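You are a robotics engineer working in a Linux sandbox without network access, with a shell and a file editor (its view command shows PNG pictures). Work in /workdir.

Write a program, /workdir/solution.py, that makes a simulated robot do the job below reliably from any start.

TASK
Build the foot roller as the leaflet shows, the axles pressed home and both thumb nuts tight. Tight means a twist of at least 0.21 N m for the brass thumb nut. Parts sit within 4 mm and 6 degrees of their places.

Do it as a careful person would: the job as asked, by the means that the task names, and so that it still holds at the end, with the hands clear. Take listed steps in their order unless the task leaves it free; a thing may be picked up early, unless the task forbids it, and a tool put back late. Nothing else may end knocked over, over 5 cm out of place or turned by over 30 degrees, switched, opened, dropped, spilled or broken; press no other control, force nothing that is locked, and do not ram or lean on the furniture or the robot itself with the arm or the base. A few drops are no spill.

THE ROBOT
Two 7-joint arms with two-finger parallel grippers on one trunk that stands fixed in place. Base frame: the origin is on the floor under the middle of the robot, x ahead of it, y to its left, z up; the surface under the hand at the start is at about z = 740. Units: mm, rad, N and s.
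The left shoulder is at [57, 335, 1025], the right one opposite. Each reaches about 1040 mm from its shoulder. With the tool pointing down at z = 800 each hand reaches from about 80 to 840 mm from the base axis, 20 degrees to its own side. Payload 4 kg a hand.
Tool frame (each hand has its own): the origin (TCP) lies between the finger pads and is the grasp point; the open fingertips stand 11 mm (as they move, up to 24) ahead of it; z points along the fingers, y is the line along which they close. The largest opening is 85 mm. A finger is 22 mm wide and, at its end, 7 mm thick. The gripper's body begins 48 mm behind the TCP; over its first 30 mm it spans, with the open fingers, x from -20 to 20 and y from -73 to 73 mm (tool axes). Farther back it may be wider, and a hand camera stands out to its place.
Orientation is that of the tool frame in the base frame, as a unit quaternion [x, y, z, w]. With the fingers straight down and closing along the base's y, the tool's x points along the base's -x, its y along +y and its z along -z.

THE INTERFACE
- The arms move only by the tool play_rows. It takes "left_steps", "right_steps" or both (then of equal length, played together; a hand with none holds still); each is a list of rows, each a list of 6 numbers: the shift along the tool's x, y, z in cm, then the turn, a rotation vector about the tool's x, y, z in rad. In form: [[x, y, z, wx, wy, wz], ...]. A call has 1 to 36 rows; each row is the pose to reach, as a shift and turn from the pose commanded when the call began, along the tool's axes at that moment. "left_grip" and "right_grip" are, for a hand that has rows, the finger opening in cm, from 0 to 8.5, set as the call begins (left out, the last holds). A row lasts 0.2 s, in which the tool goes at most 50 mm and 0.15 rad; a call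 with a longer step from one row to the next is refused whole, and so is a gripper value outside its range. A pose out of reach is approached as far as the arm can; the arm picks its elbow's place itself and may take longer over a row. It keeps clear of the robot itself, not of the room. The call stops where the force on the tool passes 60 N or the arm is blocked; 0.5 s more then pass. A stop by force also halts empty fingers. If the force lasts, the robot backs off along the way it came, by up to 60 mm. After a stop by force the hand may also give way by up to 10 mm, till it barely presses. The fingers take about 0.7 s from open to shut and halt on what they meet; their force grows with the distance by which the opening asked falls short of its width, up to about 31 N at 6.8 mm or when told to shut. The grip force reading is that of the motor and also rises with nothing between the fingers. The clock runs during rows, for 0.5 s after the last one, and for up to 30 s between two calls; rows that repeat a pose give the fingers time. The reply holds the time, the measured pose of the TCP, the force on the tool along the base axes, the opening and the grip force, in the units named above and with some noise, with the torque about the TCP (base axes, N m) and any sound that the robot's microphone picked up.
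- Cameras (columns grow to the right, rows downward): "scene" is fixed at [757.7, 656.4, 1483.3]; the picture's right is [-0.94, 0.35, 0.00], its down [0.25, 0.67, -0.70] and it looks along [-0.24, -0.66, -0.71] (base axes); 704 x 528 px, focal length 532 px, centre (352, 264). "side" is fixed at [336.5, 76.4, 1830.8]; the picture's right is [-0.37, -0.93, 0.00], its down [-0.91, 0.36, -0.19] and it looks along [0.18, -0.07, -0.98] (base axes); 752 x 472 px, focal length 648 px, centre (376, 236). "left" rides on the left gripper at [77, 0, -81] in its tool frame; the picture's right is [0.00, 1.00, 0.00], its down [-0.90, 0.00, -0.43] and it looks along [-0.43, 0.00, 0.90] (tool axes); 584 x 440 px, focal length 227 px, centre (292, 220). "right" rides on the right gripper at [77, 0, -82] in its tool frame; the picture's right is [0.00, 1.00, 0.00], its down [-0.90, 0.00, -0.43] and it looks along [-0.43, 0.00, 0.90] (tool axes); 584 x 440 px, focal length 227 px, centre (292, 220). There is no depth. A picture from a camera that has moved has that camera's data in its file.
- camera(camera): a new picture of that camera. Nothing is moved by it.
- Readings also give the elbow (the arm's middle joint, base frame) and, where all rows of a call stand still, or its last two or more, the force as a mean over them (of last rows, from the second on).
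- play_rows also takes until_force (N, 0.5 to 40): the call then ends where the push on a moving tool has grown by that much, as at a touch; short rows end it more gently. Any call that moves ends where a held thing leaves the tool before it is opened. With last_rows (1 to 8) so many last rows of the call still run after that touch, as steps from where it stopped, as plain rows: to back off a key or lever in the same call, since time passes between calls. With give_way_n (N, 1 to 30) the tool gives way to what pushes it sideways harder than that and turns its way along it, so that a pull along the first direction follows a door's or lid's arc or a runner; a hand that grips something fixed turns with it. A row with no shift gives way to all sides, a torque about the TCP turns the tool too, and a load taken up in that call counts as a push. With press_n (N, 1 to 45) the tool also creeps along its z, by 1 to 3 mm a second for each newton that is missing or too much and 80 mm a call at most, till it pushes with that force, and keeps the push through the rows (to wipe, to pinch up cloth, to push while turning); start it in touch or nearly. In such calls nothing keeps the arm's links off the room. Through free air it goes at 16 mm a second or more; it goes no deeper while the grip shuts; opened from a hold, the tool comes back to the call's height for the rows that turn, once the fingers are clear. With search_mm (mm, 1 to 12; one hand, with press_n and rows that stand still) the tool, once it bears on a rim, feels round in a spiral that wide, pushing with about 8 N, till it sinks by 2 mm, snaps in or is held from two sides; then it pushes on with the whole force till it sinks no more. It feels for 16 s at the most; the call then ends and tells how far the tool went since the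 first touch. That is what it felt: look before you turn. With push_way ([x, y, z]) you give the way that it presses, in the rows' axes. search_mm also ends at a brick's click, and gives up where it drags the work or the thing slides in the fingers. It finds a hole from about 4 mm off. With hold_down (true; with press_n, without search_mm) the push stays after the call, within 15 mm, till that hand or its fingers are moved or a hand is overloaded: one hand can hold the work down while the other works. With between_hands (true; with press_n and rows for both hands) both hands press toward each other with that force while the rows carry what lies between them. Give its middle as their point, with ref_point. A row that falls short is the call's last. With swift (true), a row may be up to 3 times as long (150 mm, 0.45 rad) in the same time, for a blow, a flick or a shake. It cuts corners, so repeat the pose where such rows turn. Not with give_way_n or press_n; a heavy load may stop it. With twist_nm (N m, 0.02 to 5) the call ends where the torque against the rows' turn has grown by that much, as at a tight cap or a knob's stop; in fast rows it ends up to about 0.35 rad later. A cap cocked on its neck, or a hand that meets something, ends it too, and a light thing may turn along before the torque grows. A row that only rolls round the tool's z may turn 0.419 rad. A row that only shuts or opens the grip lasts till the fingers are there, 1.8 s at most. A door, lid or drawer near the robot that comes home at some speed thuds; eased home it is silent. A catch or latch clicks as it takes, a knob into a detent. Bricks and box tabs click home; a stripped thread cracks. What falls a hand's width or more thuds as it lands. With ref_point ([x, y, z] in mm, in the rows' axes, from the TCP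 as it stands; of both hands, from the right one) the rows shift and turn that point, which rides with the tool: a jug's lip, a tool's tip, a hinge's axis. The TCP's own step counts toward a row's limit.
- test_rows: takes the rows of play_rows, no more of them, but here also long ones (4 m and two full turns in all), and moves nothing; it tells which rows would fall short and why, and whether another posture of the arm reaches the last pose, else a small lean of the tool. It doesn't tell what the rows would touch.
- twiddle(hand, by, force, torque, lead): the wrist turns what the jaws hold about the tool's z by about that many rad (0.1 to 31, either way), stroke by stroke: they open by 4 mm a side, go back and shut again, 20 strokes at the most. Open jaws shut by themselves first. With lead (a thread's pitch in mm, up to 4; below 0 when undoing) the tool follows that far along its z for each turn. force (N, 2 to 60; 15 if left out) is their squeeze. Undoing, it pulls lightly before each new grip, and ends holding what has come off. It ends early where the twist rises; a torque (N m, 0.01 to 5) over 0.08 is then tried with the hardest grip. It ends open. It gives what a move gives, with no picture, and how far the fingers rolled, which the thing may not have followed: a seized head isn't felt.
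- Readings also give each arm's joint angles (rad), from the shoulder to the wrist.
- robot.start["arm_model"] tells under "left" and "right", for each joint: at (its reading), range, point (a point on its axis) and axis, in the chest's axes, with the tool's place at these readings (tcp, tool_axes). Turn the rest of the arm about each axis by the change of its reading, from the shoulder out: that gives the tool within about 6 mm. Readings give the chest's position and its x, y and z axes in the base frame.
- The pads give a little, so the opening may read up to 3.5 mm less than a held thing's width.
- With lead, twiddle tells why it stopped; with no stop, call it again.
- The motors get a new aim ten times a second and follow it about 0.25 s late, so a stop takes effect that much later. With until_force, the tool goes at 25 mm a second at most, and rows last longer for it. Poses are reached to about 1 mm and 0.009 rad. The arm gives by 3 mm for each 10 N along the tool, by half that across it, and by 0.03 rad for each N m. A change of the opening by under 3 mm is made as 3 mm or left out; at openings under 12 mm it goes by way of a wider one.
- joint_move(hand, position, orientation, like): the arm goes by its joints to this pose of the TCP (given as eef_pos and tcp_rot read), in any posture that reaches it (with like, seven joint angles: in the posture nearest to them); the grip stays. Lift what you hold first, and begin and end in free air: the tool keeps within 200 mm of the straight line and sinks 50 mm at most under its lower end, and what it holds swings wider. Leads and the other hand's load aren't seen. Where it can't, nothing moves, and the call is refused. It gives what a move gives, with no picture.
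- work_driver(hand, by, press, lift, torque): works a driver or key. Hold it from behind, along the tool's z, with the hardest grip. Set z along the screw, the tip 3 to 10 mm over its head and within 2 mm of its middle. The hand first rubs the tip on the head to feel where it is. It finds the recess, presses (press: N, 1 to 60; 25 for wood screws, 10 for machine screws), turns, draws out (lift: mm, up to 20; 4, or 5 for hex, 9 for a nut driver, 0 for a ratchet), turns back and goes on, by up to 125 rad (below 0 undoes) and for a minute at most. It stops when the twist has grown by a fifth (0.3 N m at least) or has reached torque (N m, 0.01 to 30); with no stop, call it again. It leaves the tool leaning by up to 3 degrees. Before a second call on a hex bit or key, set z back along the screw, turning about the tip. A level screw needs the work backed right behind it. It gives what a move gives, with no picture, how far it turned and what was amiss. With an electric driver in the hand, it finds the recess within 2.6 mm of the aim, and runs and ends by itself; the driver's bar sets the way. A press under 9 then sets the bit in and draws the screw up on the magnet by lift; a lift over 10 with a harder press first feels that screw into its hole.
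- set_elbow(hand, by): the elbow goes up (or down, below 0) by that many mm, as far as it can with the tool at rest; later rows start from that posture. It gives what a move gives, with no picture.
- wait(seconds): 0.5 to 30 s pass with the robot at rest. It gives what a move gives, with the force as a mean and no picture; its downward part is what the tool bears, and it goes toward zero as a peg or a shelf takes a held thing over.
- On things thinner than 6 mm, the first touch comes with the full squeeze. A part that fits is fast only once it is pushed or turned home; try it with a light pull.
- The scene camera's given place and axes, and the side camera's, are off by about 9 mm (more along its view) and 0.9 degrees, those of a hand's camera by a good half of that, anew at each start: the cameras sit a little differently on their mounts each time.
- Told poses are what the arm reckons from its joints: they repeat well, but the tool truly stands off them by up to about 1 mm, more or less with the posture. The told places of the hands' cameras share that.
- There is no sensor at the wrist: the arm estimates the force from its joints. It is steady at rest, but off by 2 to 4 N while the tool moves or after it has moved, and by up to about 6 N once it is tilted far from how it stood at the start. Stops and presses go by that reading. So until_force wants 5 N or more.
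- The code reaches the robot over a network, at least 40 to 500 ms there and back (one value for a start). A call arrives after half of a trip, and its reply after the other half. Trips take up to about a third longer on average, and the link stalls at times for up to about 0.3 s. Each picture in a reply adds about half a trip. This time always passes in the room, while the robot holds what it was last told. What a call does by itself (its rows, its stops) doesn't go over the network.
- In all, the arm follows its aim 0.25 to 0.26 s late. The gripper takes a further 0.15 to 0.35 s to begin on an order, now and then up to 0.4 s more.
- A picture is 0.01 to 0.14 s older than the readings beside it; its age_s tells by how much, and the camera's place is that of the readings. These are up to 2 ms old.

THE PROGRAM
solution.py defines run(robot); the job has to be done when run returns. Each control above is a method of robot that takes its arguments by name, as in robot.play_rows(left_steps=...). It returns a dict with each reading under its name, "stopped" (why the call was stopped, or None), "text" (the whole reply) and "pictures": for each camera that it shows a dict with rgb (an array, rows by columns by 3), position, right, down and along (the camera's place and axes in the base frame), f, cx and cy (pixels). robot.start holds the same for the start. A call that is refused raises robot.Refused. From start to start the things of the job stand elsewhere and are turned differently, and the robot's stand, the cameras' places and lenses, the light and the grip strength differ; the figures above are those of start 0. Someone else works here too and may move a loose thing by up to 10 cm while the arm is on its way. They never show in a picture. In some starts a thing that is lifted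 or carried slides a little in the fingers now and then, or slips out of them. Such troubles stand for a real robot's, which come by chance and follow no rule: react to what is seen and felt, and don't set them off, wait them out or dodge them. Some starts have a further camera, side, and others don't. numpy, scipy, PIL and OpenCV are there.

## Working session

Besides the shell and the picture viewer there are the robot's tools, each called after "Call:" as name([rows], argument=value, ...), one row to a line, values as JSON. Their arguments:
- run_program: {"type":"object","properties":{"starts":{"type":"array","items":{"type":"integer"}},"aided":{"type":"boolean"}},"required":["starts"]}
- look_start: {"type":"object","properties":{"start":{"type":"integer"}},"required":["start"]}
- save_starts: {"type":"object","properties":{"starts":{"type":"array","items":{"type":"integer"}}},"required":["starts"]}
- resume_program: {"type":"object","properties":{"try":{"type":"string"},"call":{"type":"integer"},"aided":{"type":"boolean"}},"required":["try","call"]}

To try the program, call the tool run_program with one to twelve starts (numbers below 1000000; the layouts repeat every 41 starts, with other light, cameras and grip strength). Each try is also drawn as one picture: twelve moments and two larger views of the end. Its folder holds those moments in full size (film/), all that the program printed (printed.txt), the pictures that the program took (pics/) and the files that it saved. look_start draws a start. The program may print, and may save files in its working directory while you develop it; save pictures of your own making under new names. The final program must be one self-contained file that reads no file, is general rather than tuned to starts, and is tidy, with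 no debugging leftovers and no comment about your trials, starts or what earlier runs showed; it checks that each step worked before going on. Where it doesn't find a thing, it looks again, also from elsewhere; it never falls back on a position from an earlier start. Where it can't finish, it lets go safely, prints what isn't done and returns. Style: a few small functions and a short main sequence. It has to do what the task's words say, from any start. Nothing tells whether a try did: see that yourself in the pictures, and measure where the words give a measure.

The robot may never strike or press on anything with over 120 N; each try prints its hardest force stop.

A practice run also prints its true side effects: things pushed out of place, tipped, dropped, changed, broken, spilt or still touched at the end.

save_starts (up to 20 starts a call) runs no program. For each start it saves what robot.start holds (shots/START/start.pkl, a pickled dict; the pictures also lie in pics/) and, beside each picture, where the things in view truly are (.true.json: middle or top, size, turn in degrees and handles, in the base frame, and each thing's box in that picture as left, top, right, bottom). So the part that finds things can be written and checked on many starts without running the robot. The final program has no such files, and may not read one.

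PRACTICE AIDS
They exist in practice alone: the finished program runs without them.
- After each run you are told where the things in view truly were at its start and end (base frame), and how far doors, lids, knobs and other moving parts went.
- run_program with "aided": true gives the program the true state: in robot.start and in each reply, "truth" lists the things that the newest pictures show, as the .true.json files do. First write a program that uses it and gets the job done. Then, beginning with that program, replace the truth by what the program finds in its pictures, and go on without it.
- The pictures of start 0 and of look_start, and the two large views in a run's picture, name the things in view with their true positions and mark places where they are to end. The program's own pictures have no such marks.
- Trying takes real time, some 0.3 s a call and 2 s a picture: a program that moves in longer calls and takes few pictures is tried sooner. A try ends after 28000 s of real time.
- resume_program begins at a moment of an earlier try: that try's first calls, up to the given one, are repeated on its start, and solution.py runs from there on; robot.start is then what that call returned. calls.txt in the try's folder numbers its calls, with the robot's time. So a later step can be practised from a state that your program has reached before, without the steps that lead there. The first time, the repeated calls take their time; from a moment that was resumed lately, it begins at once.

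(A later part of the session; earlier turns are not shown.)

```bash
cd /workdir && wc -l src/*.py && cat src/a_head.py src/b_geom.py src/c_pic.py
```

```text
   44 src/a_head.py
  139 src/b_geom.py
   72 src/c_pic.py
  100 src/d_fit.py
   85 src/e_find.py
  134 src/f_hand.py
  132 src/g_world.py
  320 src/h_job.py
   21 src/z_main.py
 1047 total
"""Builds the foot roller of the leaflet with two arms and their hand cameras.

The hands survey the table and calibrate their cameras on a wooden board. Then every part is
looked at again, picked, measured in the fingers, brought to its seat and checked there.
Lengths are in mm and angles in rad, in the base frame unless a comment says otherwise.
"""
import itertools
from dataclasses import dataclass, field, replace
from functools import cached_property, lru_cache

import cv2
import numpy as np
from scipy.optimize import least_squares
from scipy.spatial.transform import Rotation

# ---------------------------------------------------------------- the kit and the robot

TABLE = 740.0
UP = np.array([0.0, 0.0, 1.0])
SIZE = {  # length, width, height
    "frame": (260, 64, 18), "post": (10, 10, 155), "bar": (260, 52, 16), "axle": (10, 10, 133),
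    "pale": (35, 35, 54), "dark": (35, 35, 54), "red": (35, 35, 36), "nut": (27, 27, 12),
    "holder": (148, 40, 8), "socket": (18, 18, 42), "leaflet": (420, 195, 265),
}
ROLLERS = ("pale", "dark", "red")
BORE = {"pale": (5.8, 1.4), "dark": (5.8, 1.4), "red": (5.8, 1.4), "nut": (3.1, 0.5)}  # radius, chamfer
COLOUR = {"pale": "wood", "dark": "dark", "red": "red", "nut": "brass"}
PITCH, SOCKET_PITCH = 47.0, 50.0  # between the seats of the frame (-2 to 2) and of the holder
AXLE_FOOT, BAR_FOOT, POST_TOP = TABLE + 6, TABLE + 127, TABLE + 155
GRIP_HEIGHT = {"pale": 32, "dark": 32, "red": 14, "nut": 2, "bar": 2, "axle": 100}  # fingertips over the foot
TRAVEL = POST_TOP + 12            # the lowest point of a hand or its load on the way
LEANS = (0.0, 0.15, 0.3, 0.45, 0.6, 0.75)
SHOULDER = {"left": np.array([57.0, 335.0, 1025.0]), "right": np.array([57.0, -335.0, 1025.0])}
UPPER_ARM, FOREARM, WRIST_TO_TCP = 421.0, 314.5, 309.5


class Trouble(Exception):
    """A step did not go as it should."""


class Moved(Trouble):
    """A part is not as it was last seen, and the hand is still empty."""


# ---------------------------------------------------------------- geometry

def unit(angle):
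    return np.array([np.cos(angle), np.sin(angle), 0.0])


def wrap(angle, period=2 * np.pi):
    return (angle + period / 2) % period - period / 2


def flat(vector):
    return float(np.hypot(vector[0], vector[1]))


def at_height(point, z):
    return np.array([point[0], point[1], z], float)


def turned(points, yaw):
    return points @ np.array([unit(yaw), unit(yaw + np.pi / 2), UP])


def circle(radius, count):
    """Points round the origin, and the way outward at each."""
    rays = np.array([unit(angle) for angle in np.arange(count) * 2 * np.pi / count])
    return radius * rays, rays


def patch(reach, cell):
    """A level square of points round the origin."""
    ticks = np.arange(-(reach // cell), reach // cell + 1) * cell
    return np.stack(np.meshgrid(ticks, ticks, [0.0], indexing="ij"), -1)[:, :, 0]


@dataclass(eq=False)
class Thing:
    """A box or an upright cylinder, and the parts that ride on it, placed along its own axes."""
    kind: str
    at: np.ndarray                # the middle of its foot
    yaw: float = 0.0
    size: tuple = None
    parts: list = field(default_factory=list)

    def __post_init__(self):
        self.at, self.size = np.array(self.at, float), self.size or SIZE[self.kind]

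    @property
    def top(self):
        return self.at[2] + self.size[2]

    @property
    def is_round(self):
        return self.size[0] == self.size[1]

    def place(self, along, across=0.0, up=0.0):
        return self.at + turned(np.array([along, across, up]), self.yaw)

    def pieces(self):
        return [self] + [Thing(part.kind, self.place(*part.at), self.yaw, part.size) for part in self.parts]

    def distance(self, points):
        """Signed distance of the points from its outline, seen from above."""
        if self.is_round:
            return np.hypot(points[..., 0] - self.at[0], points[..., 1] - self.at[1]) - self.size[0] / 2
        beyond = np.abs(turned(points - self.at, -self.yaw)[..., :2]) - np.array(self.size[:2]) / 2
        return np.linalg.norm(np.maximum(beyond, 0), axis=-1) + np.minimum(beyond.max(-1), 0)

    def corners(self):
        foot = circle(0.5, 12)[0] if self.is_round else np.array([[x, y, 0] for x in (-.5, .5) for y in (-.5, .5)])
        return self.at + turned(np.r_[foot, foot + UP] * self.size, self.yaw)


def tool_axes(heading, lean):
    """Fingers down with the camera side toward heading; lean tips the fingers that way too."""
    ahead = unit(heading)
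    x, z = np.cos(lean) * ahead + np.sin(lean) * UP, np.sin(lean) * ahead - np.cos(lean) * UP
    return np.array([x, [ahead[1], -ahead[0], 0.0], z]).T


def bearing(side, point):
    return float(np.arctan2(point[1] - SHOULDER[side][1], point[0] - SHOULDER[side][0]))


def reaches(side, point, heading, lean):
    """Whether the arm, elbow up, holds this pose well inside the ranges of its joints."""
    _, y, z = tool_axes(heading, lean).T
    wrist = point - WRIST_TO_TCP * z
    span = np.linalg.norm(wrist - SHOULDER[side])
    if not 300 < span < UPPER_ARM + FOREARM - 14 or wrist[0] < 150:
        return False
    outward = bearing(side, wrist)
    slope = np.arcsin((wrist[2] - SHOULDER[side][2]) / span)
    slope -= np.arccos((span ** 2 + FOREARM ** 2 - UPPER_ARM ** 2) / (2 * span * FOREARM))
    forearm = np.cos(slope) * unit(outward) + np.sin(slope) * UP
    bend = np.arccos(forearm @ z)
    hinge = np.cross(forearm, z) / max(np.sin(bend), 1e-6)
    return bool(0.35 < bend < 1.93 and hinge @ unit(outward + np.pi / 2) > 0.3
                and -y @ hinge > np.cos(2.6) and abs(heading - outward) < 2.7)


def fingertip(opening):
    """How far the fingertips stand ahead of the TCP."""
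    return np.sqrt(57.2 ** 2 - (opening / 2 - 6) ** 2) - 33.0


def gripper_boxes(opening):
    """The hand as boxes in its tool frame, each given by its x, y and z ranges."""
    half, tip = opening / 2, fingertip(opening)
    wide = max(68, half + 33)
    boxes = [((-20, 20), (-wide, wide), (-105, -50)), ((-36, 36), (-36, 36), (-260, -105)),
             ((-56, -29), (-15, 15), (-124, -85)), ((64, 102), (-15, 15), (-122, -84)),
             ((36, 70), (-6, 6), (-128, -105)), ((36, 85), (-47, 47), (-176, -134))]
    for s in (-1, 1):
        boxes += [((-11, 11), (s * half, s * (half + 7)), (tip - 6, tip)),
                  ((-11, 11), (s * half, s * (half + 14)), (tip - 39, tip - 6)),
                  ((-16, 16), (s * half, s * min(half + 42, 76)), (-50, tip - 39))]
    return boxes


@lru_cache(maxsize=None)
def gripper_points(opening):
    """Points on the surface of the hand, in its tool frame."""
    points = []
    for box in gripper_boxes(opening):
        ticks = [np.linspace(a, b, int(abs(b - a) / 8) + 2) for a, b in box]
        grid = np.stack(np.meshgrid(*ticks, indexing="ij"), -1)
        inner = np.zeros(grid.shape[:3], bool)
        inner[1:-1, 1:-1, 1:-1] = True
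        points.append(grid[~inner])
    return np.concatenate(points)


def foot_in_hand(kind, lean):
    """Where the foot of an upright part lies in the tool frame when it is gripped at this lean."""
    aside, up = np.clip(14 * np.sin(lean), -9, 9), tool_axes(0, lean).T @ UP
    below = GRIP_HEIGHT[kind] + (11 - abs(aside)) * abs(np.sin(lean))
    return np.array([-aside, 0, fingertip(SIZE[kind][1])]) - below * up


# ---------------------------------------------------------------- pictures

class Picture:
    """A hand camera's picture. mount is that camera's own correction (mm, mrad), shared by all
    its pictures, so that a later calibration also mends the earlier ones."""

    def __init__(self, shot, mount, tcp, axes, opening):
        self.rgb = np.asarray(shot["rgb"], np.float32)
        self.focal, self.middle = shot["f"], np.array([shot["cx"], shot["cy"]]) - 0.5
        self.told_origin = np.asarray(shot["position"], float)
        self.told_axes = Rotation.from_matrix(np.array([shot["right"], shot["down"], shot["along"]]).T).as_matrix()
        self.mount, self.tcp, self.axes, self.opening = mount, tcp, axes, opening

    def camera(self):
        turn = cv2.Rodrigues(self.mount[3:] / 1000)[0]
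        return self.told_origin + self.told_axes @ self.mount[:3], self.told_axes @ turn

    def project(self, points):
        origin, axes = self.camera()
        local = (np.asarray(points) - origin) @ axes
        return self.middle + self.focal * local[..., :2] / np.maximum(local[..., 2:], 5)

    def sample(self, image, points):
        pixels = np.atleast_2d(self.project(points)).astype(np.float32)
        return cv2.remap(image, pixels[..., 0], pixels[..., 1], cv2.INTER_LINEAR)

    def view(self, blockers=()):
        """1 where neither the hand's own fingers nor these things block the view."""
        mask = np.ones(self.rgb.shape[:2], np.float32)
        fingers = [self.tcp + np.array(list(itertools.product(*box))) @ self.axes.T
                   for box in gripper_boxes(self.opening) if max(box[2]) > -60]
        for corners in fingers + [thing.corners() for thing in blockers]:
            cv2.fillConvexPoly(mask, cv2.convexHull(self.project(corners).astype(np.int32)), 0)
        return cv2.erode(mask, np.ones((7, 7), np.uint8))

    @cached_property
    def tints(self):
        """Log ratios red/blue and red/green and log brightness, all against the blue table top."""
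        logs = np.log(cv2.GaussianBlur(self.rgb, (0, 0), 1.0) + 4)
        lit = logs[logs[..., 2] > np.percentile(logs[..., 2], 40)]
        warmth = lit[:, 0] - lit[:, 2]
        logs = logs - np.median(lit[warmth <= np.percentile(warmth, 20)], axis=0)
        return logs[..., 0] - logs[..., 2], logs[..., 0] - logs[..., 1], logs.mean(-1)

    def mask(self, stuff):
        """1 where the picture has the colour of this stuff, bores and highlights in it included."""
        warm, red, light = self.tints
        brass = (warm > 0.55) & ((red < 0.33 * warm) | ((warm - red > 0.76) & (red < 0.45 * warm)))
        mask = {
            "table": lambda: (warm < 0.14) & (light > -0.6),
            "wood": lambda: (warm > 0.62) & (red < 0.54 * warm) & (light > -1.1) & ~brass,
            "red": lambda: (warm > 0.55) & (red > 0.68 * warm),
            "dark": lambda: (warm < 0.9) & (red < 0.52) & ((light < -1.1) | (red > np.maximum(0.53 * warm, 0.15)) & (light < -0.1)),
            "brass": lambda: brass,
            "grey": lambda: (warm > 0.08) & (warm < 0.33) & (light < -0.3),
        }[stuff]().astype(np.uint8)
        if stuff != "table":
            rims = cv2.findContours(mask, cv2.RETR_LIST, cv2.CHAIN_APPROX_SIMPLE)[0]
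            for rim in rims:
                if 0 < cv2.contourArea(rim, oriented=True) < 900:
                    cv2.fillPoly(mask, [rim], 1)
        return mask.astype(np.float32)

    def edges(self, kind):
        """An image that falls by about 1 across the outline of this kind of thing."""
        smooth = cv2.GaussianBlur(self.rgb, (0, 0), 0.7)
        if kind == "holder":
            return -np.log(smooth[..., 2] + 4)
        wood = smooth[..., 0][self.mask("wood") > 0]
        return (smooth[..., 0] / (np.percentile(wood, 70) if wood.size else 180.0)) ** 2
```

```bash
cd /workdir && cat src/d_fit.py src/e_find.py
```

```text
# ---------------------------------------------------------------- exact places from edges

@lru_cache(maxsize=None)
def outline(kind):
    """Points on the edges of a thing's top face, and at each the way off that face."""
    length, width, height = SIZE[kind]
    points, ways = [], []
    for s in (-1, 1):
        for t in np.linspace(-1, 1, 28):
            points.append([t * (length / 2 - 7), s * width / 2, 0])
            ways.append([0, s, 0])
        for t in np.linspace(-1, 1, 10):
            points.append([s * length / 2, t * (width / 2 - 7), 0])
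            ways.append([s, 0, 0])
    for seat in {"bar": range(-2, 3), "frame": range(-1, 2), "holder": []}[kind]:
        rim, rays = circle(3.5 if abs(seat) == 2 else 5.6, 12)
        points += list(rim + [seat * PITCH, 0, 0])
        ways += list(-rays)
    return np.array(points) + height * UP, np.array(ways, float)


def seen_outline(thing, picture):
    """The outline where the thing now is. The holder shows its foot on the side toward the camera."""
    points, ways = (turned(part, thing.yaw) for part in outline(thing.kind))
    points = points + thing.at
    if thing.kind == "holder":
        points[((picture.told_origin - points) * ways).sum(1) > 0, 2] = TABLE
    return points, ways


def trace(picture, image, view, points, ways, reach):
    """Looks across each edge point for the sharpest fall of image.
    Returns the pixels found, the directions searched, which points are in view and which show a fall."""
    pixels = picture.project(points)
    ahead = picture.project(points + 0.2 * ways) - pixels
    along = picture.project(points + 0.2 * np.cross(ways, UP)) - pixels
    across = along[:, ::-1] * [-1, 1]
    across *= (np.sign((across * ahead).sum(1)) / (np.linalg.norm(across, axis=1) + 1e-9))[:, None]
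    steps = np.arange(-reach - 1, reach + 1.01, 0.5)
    lines = (pixels[:, None] + steps[:, None] * across[:, None]).astype(np.float32)
    seen = cv2.remap(view, lines[..., 0], lines[..., 1], cv2.INTER_LINEAR).min(1) > 0.99
    profile = cv2.remap(image, lines[..., 0], lines[..., 1], cv2.INTER_CUBIC, borderMode=cv2.BORDER_REPLICATE)
    fall = profile[:, :-2] - profile[:, 2:]
    best, each = np.clip(fall.argmax(1), 1, fall.shape[1] - 2), np.arange(len(points))
    before, peak, after = (fall[each, best + k] for k in (-1, 0, 1))
    offset = steps[best + 1] + 0.25 * np.clip((after - before) / np.maximum(2 * peak - before - after, 1e-6), -1, 1)
    return pixels + offset[:, None] * across, across, seen, seen & (peak > 0.05) & (peak >= np.maximum(before, after))


def fit(thing, pictures, blockers=(), reaches=(6, 3, 2), mount=None):
    """Moves the thing, and the camera's mount if given, till its outline lies on the edges in the
    pictures. Returns how many points of the outline then match and how many are in view."""
    images = [(picture, picture.edges(thing.kind), picture.view(blockers)) for picture in pictures]
    start = np.r_[thing.at[:2], thing.yaw * 100, [] if mount is None else mount]

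    def misfits(values, found):
        thing.at, thing.yaw = at_height(values, thing.at[2]), values[2] / 100
        if mount is not None:
            mount[:] = values[3:]
        return np.concatenate([((picture.project(seen_outline(thing, picture)[0]) - pixels) * across).sum(1)[good]
                               for picture, (pixels, across, _, good) in zip(pictures, found)])

    values = start
    for reach in reaches:
        found = [trace(*image, *seen_outline(thing, image[0]), reach) for image in images]
        values = least_squares(lambda v: np.r_[misfits(v, found), (v - start) / 15], values,
                               loss="cauchy", f_scale=reach / 4, max_nfev=12, diff_step=1e-6).x
        errors = misfits(values, found)
    return int((np.abs(errors) < 0.8).sum()), int(sum(seen.sum() for _, _, seen, _ in found))


def refit(thing, picture, blockers):
    """Finds a board or the holder again near where it was. Tells whether its edges are there."""
    for reaches in ((4, 2, 2), (16, 10, 5, 3, 2)):
        trial = replace(thing)
        matched, seen = fit(trial, [picture], blockers, reaches)
        if matched >= max(16, 0.55 * seen):
            thing.at, thing.yaw = trial.at, trial.yaw
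            return True
    return False


def fit_bore(thing, picture, reach=9.0):
    """Centres an upright roller or nut on its dark bore. Tells whether there is such a one near."""
    (radius, chamfer), cell = BORE[thing.kind], 0.2
    spots = patch(reach + radius + 7, cell) + at_height(thing.at, thing.top - chamfer)
    shade = np.log(picture.sample(picture.rgb[..., 0], spots) + 15)
    away = np.linalg.norm(patch(radius + 2.5, cell), axis=-1)
    inner, outer = (away > radius - 2.5) & (away < radius), (away >= radius) & (away < radius + 2.5)
    score = cv2.filter2D(shade, -1, (outer / outer.sum() - inner / inner.sum()).astype(np.float32))
    score[thing.distance(spots) + thing.size[0] / 2 > reach] = -1
    middle = spots[np.unravel_index(score.argmax(), score.shape)]
    face = middle + circle(radius + 4, 16)[0]
    colour = picture.sample(picture.mask(COLOUR[thing.kind]), face).mean()
    found = score.max() > 0.2 and colour > 0.4
    if found:
        thing.at = at_height(middle, thing.at[2])
    return found


# ---------------------------------------------------------------- finding things on the table

CELL = 3.0
GRID = np.stack(np.meshgrid(np.arange(150, 1100, CELL), np.arange(-780, 780, CELL), [0.0], indexing="ij"), -1)[:, :, 0]


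def cell_of(point):
    return tuple(np.clip(np.round((point[:2] - GRID[0, 0, :2]) / CELL).astype(int), 0, np.array(GRID.shape[:2]) - 1))


def table_map(pictures, stuff, heights, blockers=()):
    """For each spot of the table, how surely this stuff is over it at all these heights (0 to 1).
    Near views count most."""
    total, weights = 0.0, 1e-3
    planes = [GRID + (TABLE + height) * UP for height in heights]
    for picture in pictures:
        layers = np.dstack([picture.mask(stuff), picture.view(blockers)])
        share, weight = np.min([picture.sample(layers, plane) for plane in planes], axis=0).transpose(2, 0, 1)
        weight = weight * (400 ** 2 / ((planes[0] - picture.told_origin) ** 2).sum(-1)) ** 2
        total, weights = total + weight * share, weights + weight
    return (total / weights).astype(np.float32)


def find_shape(evidence, shape, yaws, rim=7.0):
    """The best place for this shape: evidence inside it and none right around it."""
    points, best = patch(flat(shape.size) / 2 + rim, CELL), (-9.0, None)
    for yaw in yaws:
        distance = Thing(shape.kind, np.zeros(3), yaw, shape.size).distance(points)
        inside, around = distance < -1.5, (distance >= 0) & (distance < rim)
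        if shape.kind == "leaflet":
            around &= turned(points, -yaw)[..., 1] < 0
        score = cv2.filter2D(evidence, -1, (inside / inside.sum() - around / around.sum()).astype(np.float32))
        if score.max() > best[0]:
            at = at_height(GRID[np.unravel_index(score.argmax(), score.shape)], TABLE)
            best = float(score.max()), Thing(shape.kind, at, yaw, shape.size)
    return best


def find_all(evidence, shape, least, most=6):
    """All places where this shape scores at least so much, with their scores, the best first."""
    evidence, found = evidence.copy(), []
    for _ in range(most):
        score, thing = find_shape(evidence, shape, [0.0] if shape.is_round else np.arange(0, np.pi, 0.045))
        if score < least:
            break
        evidence[thing.distance(GRID) < 7] = 0
        found.append((score, thing))
    return found


def find_table(pictures):
    """How far inside the table's outline each spot is; below 0 outside."""
    bare = cv2.morphologyEx((table_map(pictures, "table", [0]) > 0.5).astype(np.uint8), cv2.MORPH_OPEN, np.ones((5, 5)))
    rims = cv2.findContours(bare, cv2.RETR_EXTERNAL, cv2.CHAIN_APPROX_SIMPLE)[0]
    top = cv2.fillConvexPoly(np.zeros_like(bare), cv2.convexHull(max(rims, key=cv2.contourArea)), 1)
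    return CELL * (cv2.distanceTransform(top, cv2.DIST_L2, 5) - cv2.distanceTransform(1 - top, cv2.DIST_L2, 5))


def find_leaflet(pictures):
    """The leaflet, as steps that rise from its lower edge. That edge has bare table before and beside it."""
    length, depth, height = SIZE["leaflet"]
    hidden = 1 - np.max([table_map([picture], "table", [0]) for picture in pictures], axis=0)
    score, strip = find_shape(hidden, Thing("leaflet", np.zeros(3), 0, (length, 70, 0)),
                              np.arange(-0.9, 0.9, 0.04) - np.pi / 2, rim=15)
    steps = [Thing("leaflet", [0, 12 * k, 0], size=(length, depth - 24 * k, height * (k + 1) / 6)) for k in range(6)]
    return [Thing("leaflet", strip.place(0, depth / 2 - 35), strip.yaw, (length, depth, 5), steps)] * (score > 0.6)


def find_boards(pictures, kinds, blockers=()):
    """The frame and the bar. They differ in width and holes, so their edges tell which is which."""
    evidence = table_map(pictures, "wood", [17], blockers)
    spots = [spot for _, spot in find_all(evidence, Thing("frame", np.zeros(3)), 0.3, len(kinds))]

    def tried(spot, kind):
        nearest = sorted(pictures, key=lambda picture: flat(picture.told_origin - spot.at))[:4]
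        boards = [Thing(kind, spot.at, spot.yaw) for _ in nearest]
        return max(((fit(board, [picture], blockers, (10, 5, 3, 2))[0], board)
                    for board, picture in zip(boards, nearest)), key=lambda pair: pair[0])

    fits = {(spot, kind): tried(spot, kind) for spot in spots for kind in kinds}
    choices = [[fits[pair] for pair in zip(spots, order)] for order in itertools.permutations(kinds)]
    best = max(choices, key=lambda choice: sum(matched for matched, _ in choice))
    return [board for matched, board in best if matched > 30]
```

```bash
cd /workdir && cat src/f_hand.py src/g_world.py
```

```text
# ---------------------------------------------------------------- the hands

@dataclass
class Load:
    """The part in a hand: its foot in the tool frame and its yaw against the hand's heading."""
    kind: str
    foot: np.ndarray
    yaw: float = 0.0
    sound: bool = True            # False once it has shifted in the fingers


class Hand:
    """One arm with its gripper and camera. A pose is a point, a heading and a lean."""

    def __init__(self, robot, side, readings):
        self.robot, self.side, self.readings = robot, side, readings
        self.mount, self.load, self.parked, self.heard = np.zeros(6), None, False, ""

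    def call(self, control, **arguments):
        reply = getattr(self.robot, control)(**arguments)
        self.readings.update(reply)
        self.heard += str(reply.get("heard") or "")
        return reply

    def read(self, name):
        return np.array(self.readings[f"{self.side}_{name}"], float)

    @property
    def point(self):
        return self.read("eef_pos")

    @property
    def axes(self):
        return Rotation.from_quat(self.read("tcp_rot")).as_matrix()

    @property
    def opening(self):
        return float(self.read("opening"))

    @property
    def heading(self):
        """Unwound by the last joint, which is at zero with the camera facing away from the shoulder."""
        roll = self.read("joint angles")[6] * (-1 if self.side == "left" else 1)
        rough = bearing(self.side, self.point) + roll
        return rough + wrap(np.arctan2(self.axes[0, 1], -self.axes[1, 1]) - rough)

    @property
    def lean(self):
        return float(np.arctan2(self.axes[2, 0], -self.axes[2, 2]))

    @property
    def held(self):
        """The load, where it now is."""
        return Thing(self.load.kind, self.point + self.axes @ self.load.foot, self.heading + self.load.yaw)

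    def play(self, rows, grip=None, **options):
        if grip is not None:
            options[f"{self.side}_grip"] = grip / 10
        self.parked = False
        reply = self.call("play_rows", **{f"{self.side}_steps": [list(map(float, row)) for row in rows]}, **options)
        if self.load and self.opening < SIZE[self.load.kind][1] * 0.6:
            kind, self.load = self.load.kind, None
            raise Trouble(f"the {kind} slipped out of the {self.side} hand")
        return reply

    def glide(self, point, heading, lean, step, rest, **options):
        """A straight move in rows of this length, turning on the way. Tells why it was stopped, if so."""
        start, axes, angles = self.point, self.axes, np.array([self.heading, self.lean])
        turn = np.array([angles[0] if heading is None else heading, angles[1] if lean is None else lean]) - angles
        count = int(max(flat(turn) * 320 / step, np.linalg.norm(point - start) / step)) + 1
        if count > 33 or flat(turn) > 2.8:
            return (self.glide((start + point) / 2, *(angles + turn / 2), step, 0, **options)
                    or self.glide(point, *(angles + turn), step, rest, **options))
        rows = [[*(axes.T @ (point - start) * part / 10),
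                 *Rotation.from_matrix(axes.T @ tool_axes(*(angles + turn * part))).as_rotvec()]
                for part in np.arange(1, count + 1) / count]
        return self.play(rows + rows[-1:] * rest, **options)["stopped"]

    def move(self, point, heading=None, lean=None, step=44.0, rest=1, **options):
        """A move through free air, which has to arrive."""
        for _ in range(3):
            stopped = self.glide(point, heading, lean, step, rest, **options)
            if stopped:
                raise Trouble(f"the {self.side} hand was {stopped}")
            if np.linalg.norm(self.point - point) < (2.0 if rest else 6.0):
                return
        if np.linalg.norm(self.point - point) > 6:
            raise Trouble(f"the {self.side} hand does not get to {point.round()}")

    def feel(self, point, heading=None, lean=None, step=5.0, force=8):
        """A slow move that ends at a touch. Tells whether there was one."""
        return bool(self.glide(point, heading, lean, step, 1, until_force=force))

    def press(self, force, seconds=1.6, **options):
        down = [float(part) for part in self.axes.T @ -UP]
        return self.play([[0] * 6] * round(seconds / 0.2), press_n=force, push_way=down, **options)

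    def grip(self, opening):
        self.play([[0] * 6], grip=opening)
        return self.opening

    def let_go(self):
        width, self.load = self.opening, None
        self.grip(min(width + 12, 85))

    def rise(self):
        """Straight up, till hand and load are over everything on the table."""
        lowest = self.held.at[2] if self.load else self.point[2] - 27
        if lowest < TRAVEL - 3:
            self.move(self.point + (TRAVEL - lowest) * UP, rest=0)

    def raise_elbow(self):
        """Keeps the elbow over the line to the wrist, away from the walls and the other arm."""
        aside = unit(bearing(self.side, self.point - WRIST_TO_TCP * self.axes[:, 2]) + np.pi / 2)
        if abs((self.read("elbow") - SHOULDER[self.side]) @ aside) > 110:
            self.call("set_elbow", hand=self.side, by=200)

    def look(self):
        shot = self.call("camera", camera=self.side)["pictures"][self.side]
        return Picture(shot, self.mount, self.point, self.axes, self.opening)

    def stand(self, radius, outward, z):
        """The point at this distance from the shoulder, turned outward to the hand's own side."""
        angle = outward if self.side == "left" else -outward
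        return at_height(SHOULDER[self.side] + radius * unit(angle), z), angle

    def park(self):
        if not self.parked:
            self.rise()
            self.move(*self.stand(210, 0.0, 1080), 0.0, rest=0)
            self.raise_elbow()
            self.parked = True


# ---------------------------------------------------------------- what stands where, and room for a hand

@dataclass
class Stance:
    """How a hand stands to take or leave a part. The part is let go by `fall` above its place."""
    cost: float
    heading: float
    lean: float
    fall: float = 0.0


def lifts(points, pieces, margins):
    """How far these points must be raised to pass the pieces, for each margin to the side."""
    needed = np.zeros(len(margins))
    for piece in pieces:
        low = points[points[:, 2] < piece.top + 3]
        distance = piece.distance(low)
        needed = np.maximum(needed, [(piece.top + 3 - low[distance < margin, 2]).max(initial=0) for margin in margins])
    return needed


class World:
    """What is known to be on the table."""

    def __init__(self):
        self.things, self.inside = [], None

    def one(self, kind):
        for thing in self.things:
            if thing.kind == kind:
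                return thing
        raise Trouble(f"the {kind} is not in sight")

    def pieces(self, kinds=SIZE):
        return [piece for thing in self.things if thing.kind in kinds for piece in thing.pieces()]

    def loose(self, kind):
        return [piece for piece in self.pieces({kind, "holder"}) if piece.kind == kind]

    def others(self, thing):
        return [piece for piece in self.pieces() if piece.kind != thing.kind or np.linalg.norm(piece.at - thing.at) > 5]

    def forget(self, gone):
        self.things = [thing for thing in self.things if thing is not gone]
        for holder in (thing for thing in self.things if thing.kind == "holder"):
            holder.parts = [part for part in holder.parts
                            if part.kind != gone.kind or flat(holder.place(*part.at) - gone.at) > 20]

    def read_large_things(self, pictures):
        """The table, the leaflet, the boards and the holder. Known ones keep what rides on them."""
        if self.inside is None:
            self.inside, self.things = find_table(pictures), find_leaflet(pictures)
        leaflet, known = self.pieces({"leaflet"}), {thing.kind: thing for thing in self.things}
        kinds = ["frame"] if self.count("bar") else ["frame", "bar"]
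        found = find_boards(pictures, kinds, leaflet)
        evidence = table_map(pictures, "grey", [6], leaflet + found) * (self.inside > 0)
        found += [holder for _, holder in find_all(evidence, Thing("holder", np.zeros(3)), 0.35, 1)]
        for thing in found:
            old = known.get(thing.kind)
            if old:
                old.at, old.yaw = thing.at, old.yaw + wrap(thing.yaw - old.yaw, np.pi)
                continue
            if thing.kind == "frame":
                thing.parts = [Thing("post", [seat * PITCH, 0, 0]) for seat in (-2, 2)]
            if thing.kind == "holder":
                thing.parts = [Thing(kind, [seat * SOCKET_PITCH, 0, up]) for seat in (-1, 0, 1)
                               for kind, up in (("socket", 0), ("axle", AXLE_FOOT - TABLE))]
            self.things.append(thing)

    def read_small_things(self, pictures, near=None):
        """Forgets the rollers and nuts in whose place bare table shows, and adds new ones."""
        for picture in pictures:
            bare = picture.mask("table") * picture.view()
            self.things = [thing for thing in self.things if thing.kind not in COLOUR or picture.sample(
                bare, thing.place(0, up=thing.size[2] / 2) + circle(6, 8)[0]).mean() < 0.8]
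        area = (self.inside > 0) & (True if near is None else np.linalg.norm((GRID - near)[..., :2], axis=-1) < 170)
        large, found = self.pieces({"leaflet", "frame", "bar", "holder"}), []
        for kind, colour in COLOUR.items():
            heights = [2, SIZE[kind][2] / 2, SIZE[kind][2] - 2]
            found += find_all(table_map(pictures, colour, heights, large) * area, Thing(kind, np.zeros(3)), 0.45)
        for score, thing in sorted(found, key=lambda pair: -pair[0]):
            if all(other.distance(thing.at) > 9 for other in self.things):
                nearest = sorted(pictures, key=lambda picture: flat(picture.told_origin - thing.at))[:3]
                if any(fit_bore(thing, picture) for picture in nearest) or (near is None and score > 0.6):
                    self.things.append(thing)

    def count(self, kind, seat=None):
        """How many parts of this kind are on the frame, or on one of its seats."""
        return sum(part.kind == kind and seat in (None, round(part.at[0] / PITCH))
                   for thing in self.things if thing.kind == "frame" for part in thing.parts)

    def seat(self, kind, seat):
        """The next part of this kind, as it is to sit on that seat of the frame."""
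        frame = self.one("frame")
        z = {"axle": AXLE_FOOT, "bar": BAR_FOOT, "nut": BAR_FOOT + SIZE["bar"][2]}.get(
            kind, frame.top + self.count(kind, seat) * SIZE[kind][2])
        return Thing(kind, at_height(frame.place(seat * PITCH), z), frame.yaw)

    def stance(self, side, part, lean, most_fall=0.0, headings=None):
        """The best way for this hand to hold the part where it is, and to come and go straight up."""
        outward, foot, best = bearing(side, part.at), foot_in_hand(part.kind, lean), None
        if headings is None:
            headings = (outward + np.arange(-10, 11) * np.pi / 12 if part.is_round
                        else outward + wrap(part.yaw - outward, np.pi) + np.pi * np.arange(-1, 2))
        pieces = [piece for piece in self.others(part) if piece.distance(part.at) < 280]
        idle_hand = np.array([290, -SHOULDER[side][1], 0])
        for heading in headings:
            axes = tool_axes(heading, lean)
            tcp = part.at - axes @ foot
            camera, wrist = tcp + axes @ [105, 0, -85], tcp - WRIST_TO_TCP * axes[:, 2]
            if (not all(reaches(side, tcp + up * UP, heading, lean) for up in (0, TRAVEL - part.at[2]))
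                    or min(flat(point - idle_hand) for point in (tcp, camera, wrist)) < 155):
                continue
            cost = 2 * lean ** 2 + 0.06 * abs(heading - outward) + max(0, 20 - self.inside[cell_of(camera)]) / 60
            points = tcp + gripper_points(part.size[1] + 14) @ axes.T
            if points[:, 2].min() < TABLE + 0.5 or (best and cost > best.cost):
                continue
            for fall, squeeze in zip(lifts(points, pieces, (14, 8, 4)), (0, 0.25, 1)):
                total = cost + squeeze + fall / 150
                if fall <= most_fall and (not best or total < best.cost):
                    best = Stance(total, heading, lean, fall)
        return best

    def free_spots(self, part, clear_of=()):
        """The part on free spots of the table, those between the two hands first."""
        spots = GRID[::8, ::8][self.inside[::8, ::8] > 70] + TABLE * UP
        body = turned(patch(part.size[0] / 2, 8).reshape(-1, 3) * [1, part.size[1] / part.size[0], 0], part.yaw)
        for piece in self.pieces() + list(clear_of):
            spots = spots[piece.distance(spots[:, None] + body).min(1) > 30]
        return [replace(part, at=spot) for spot in sorted(spots, key=lambda spot: flat(spot - [480, 0, 0]))]
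```

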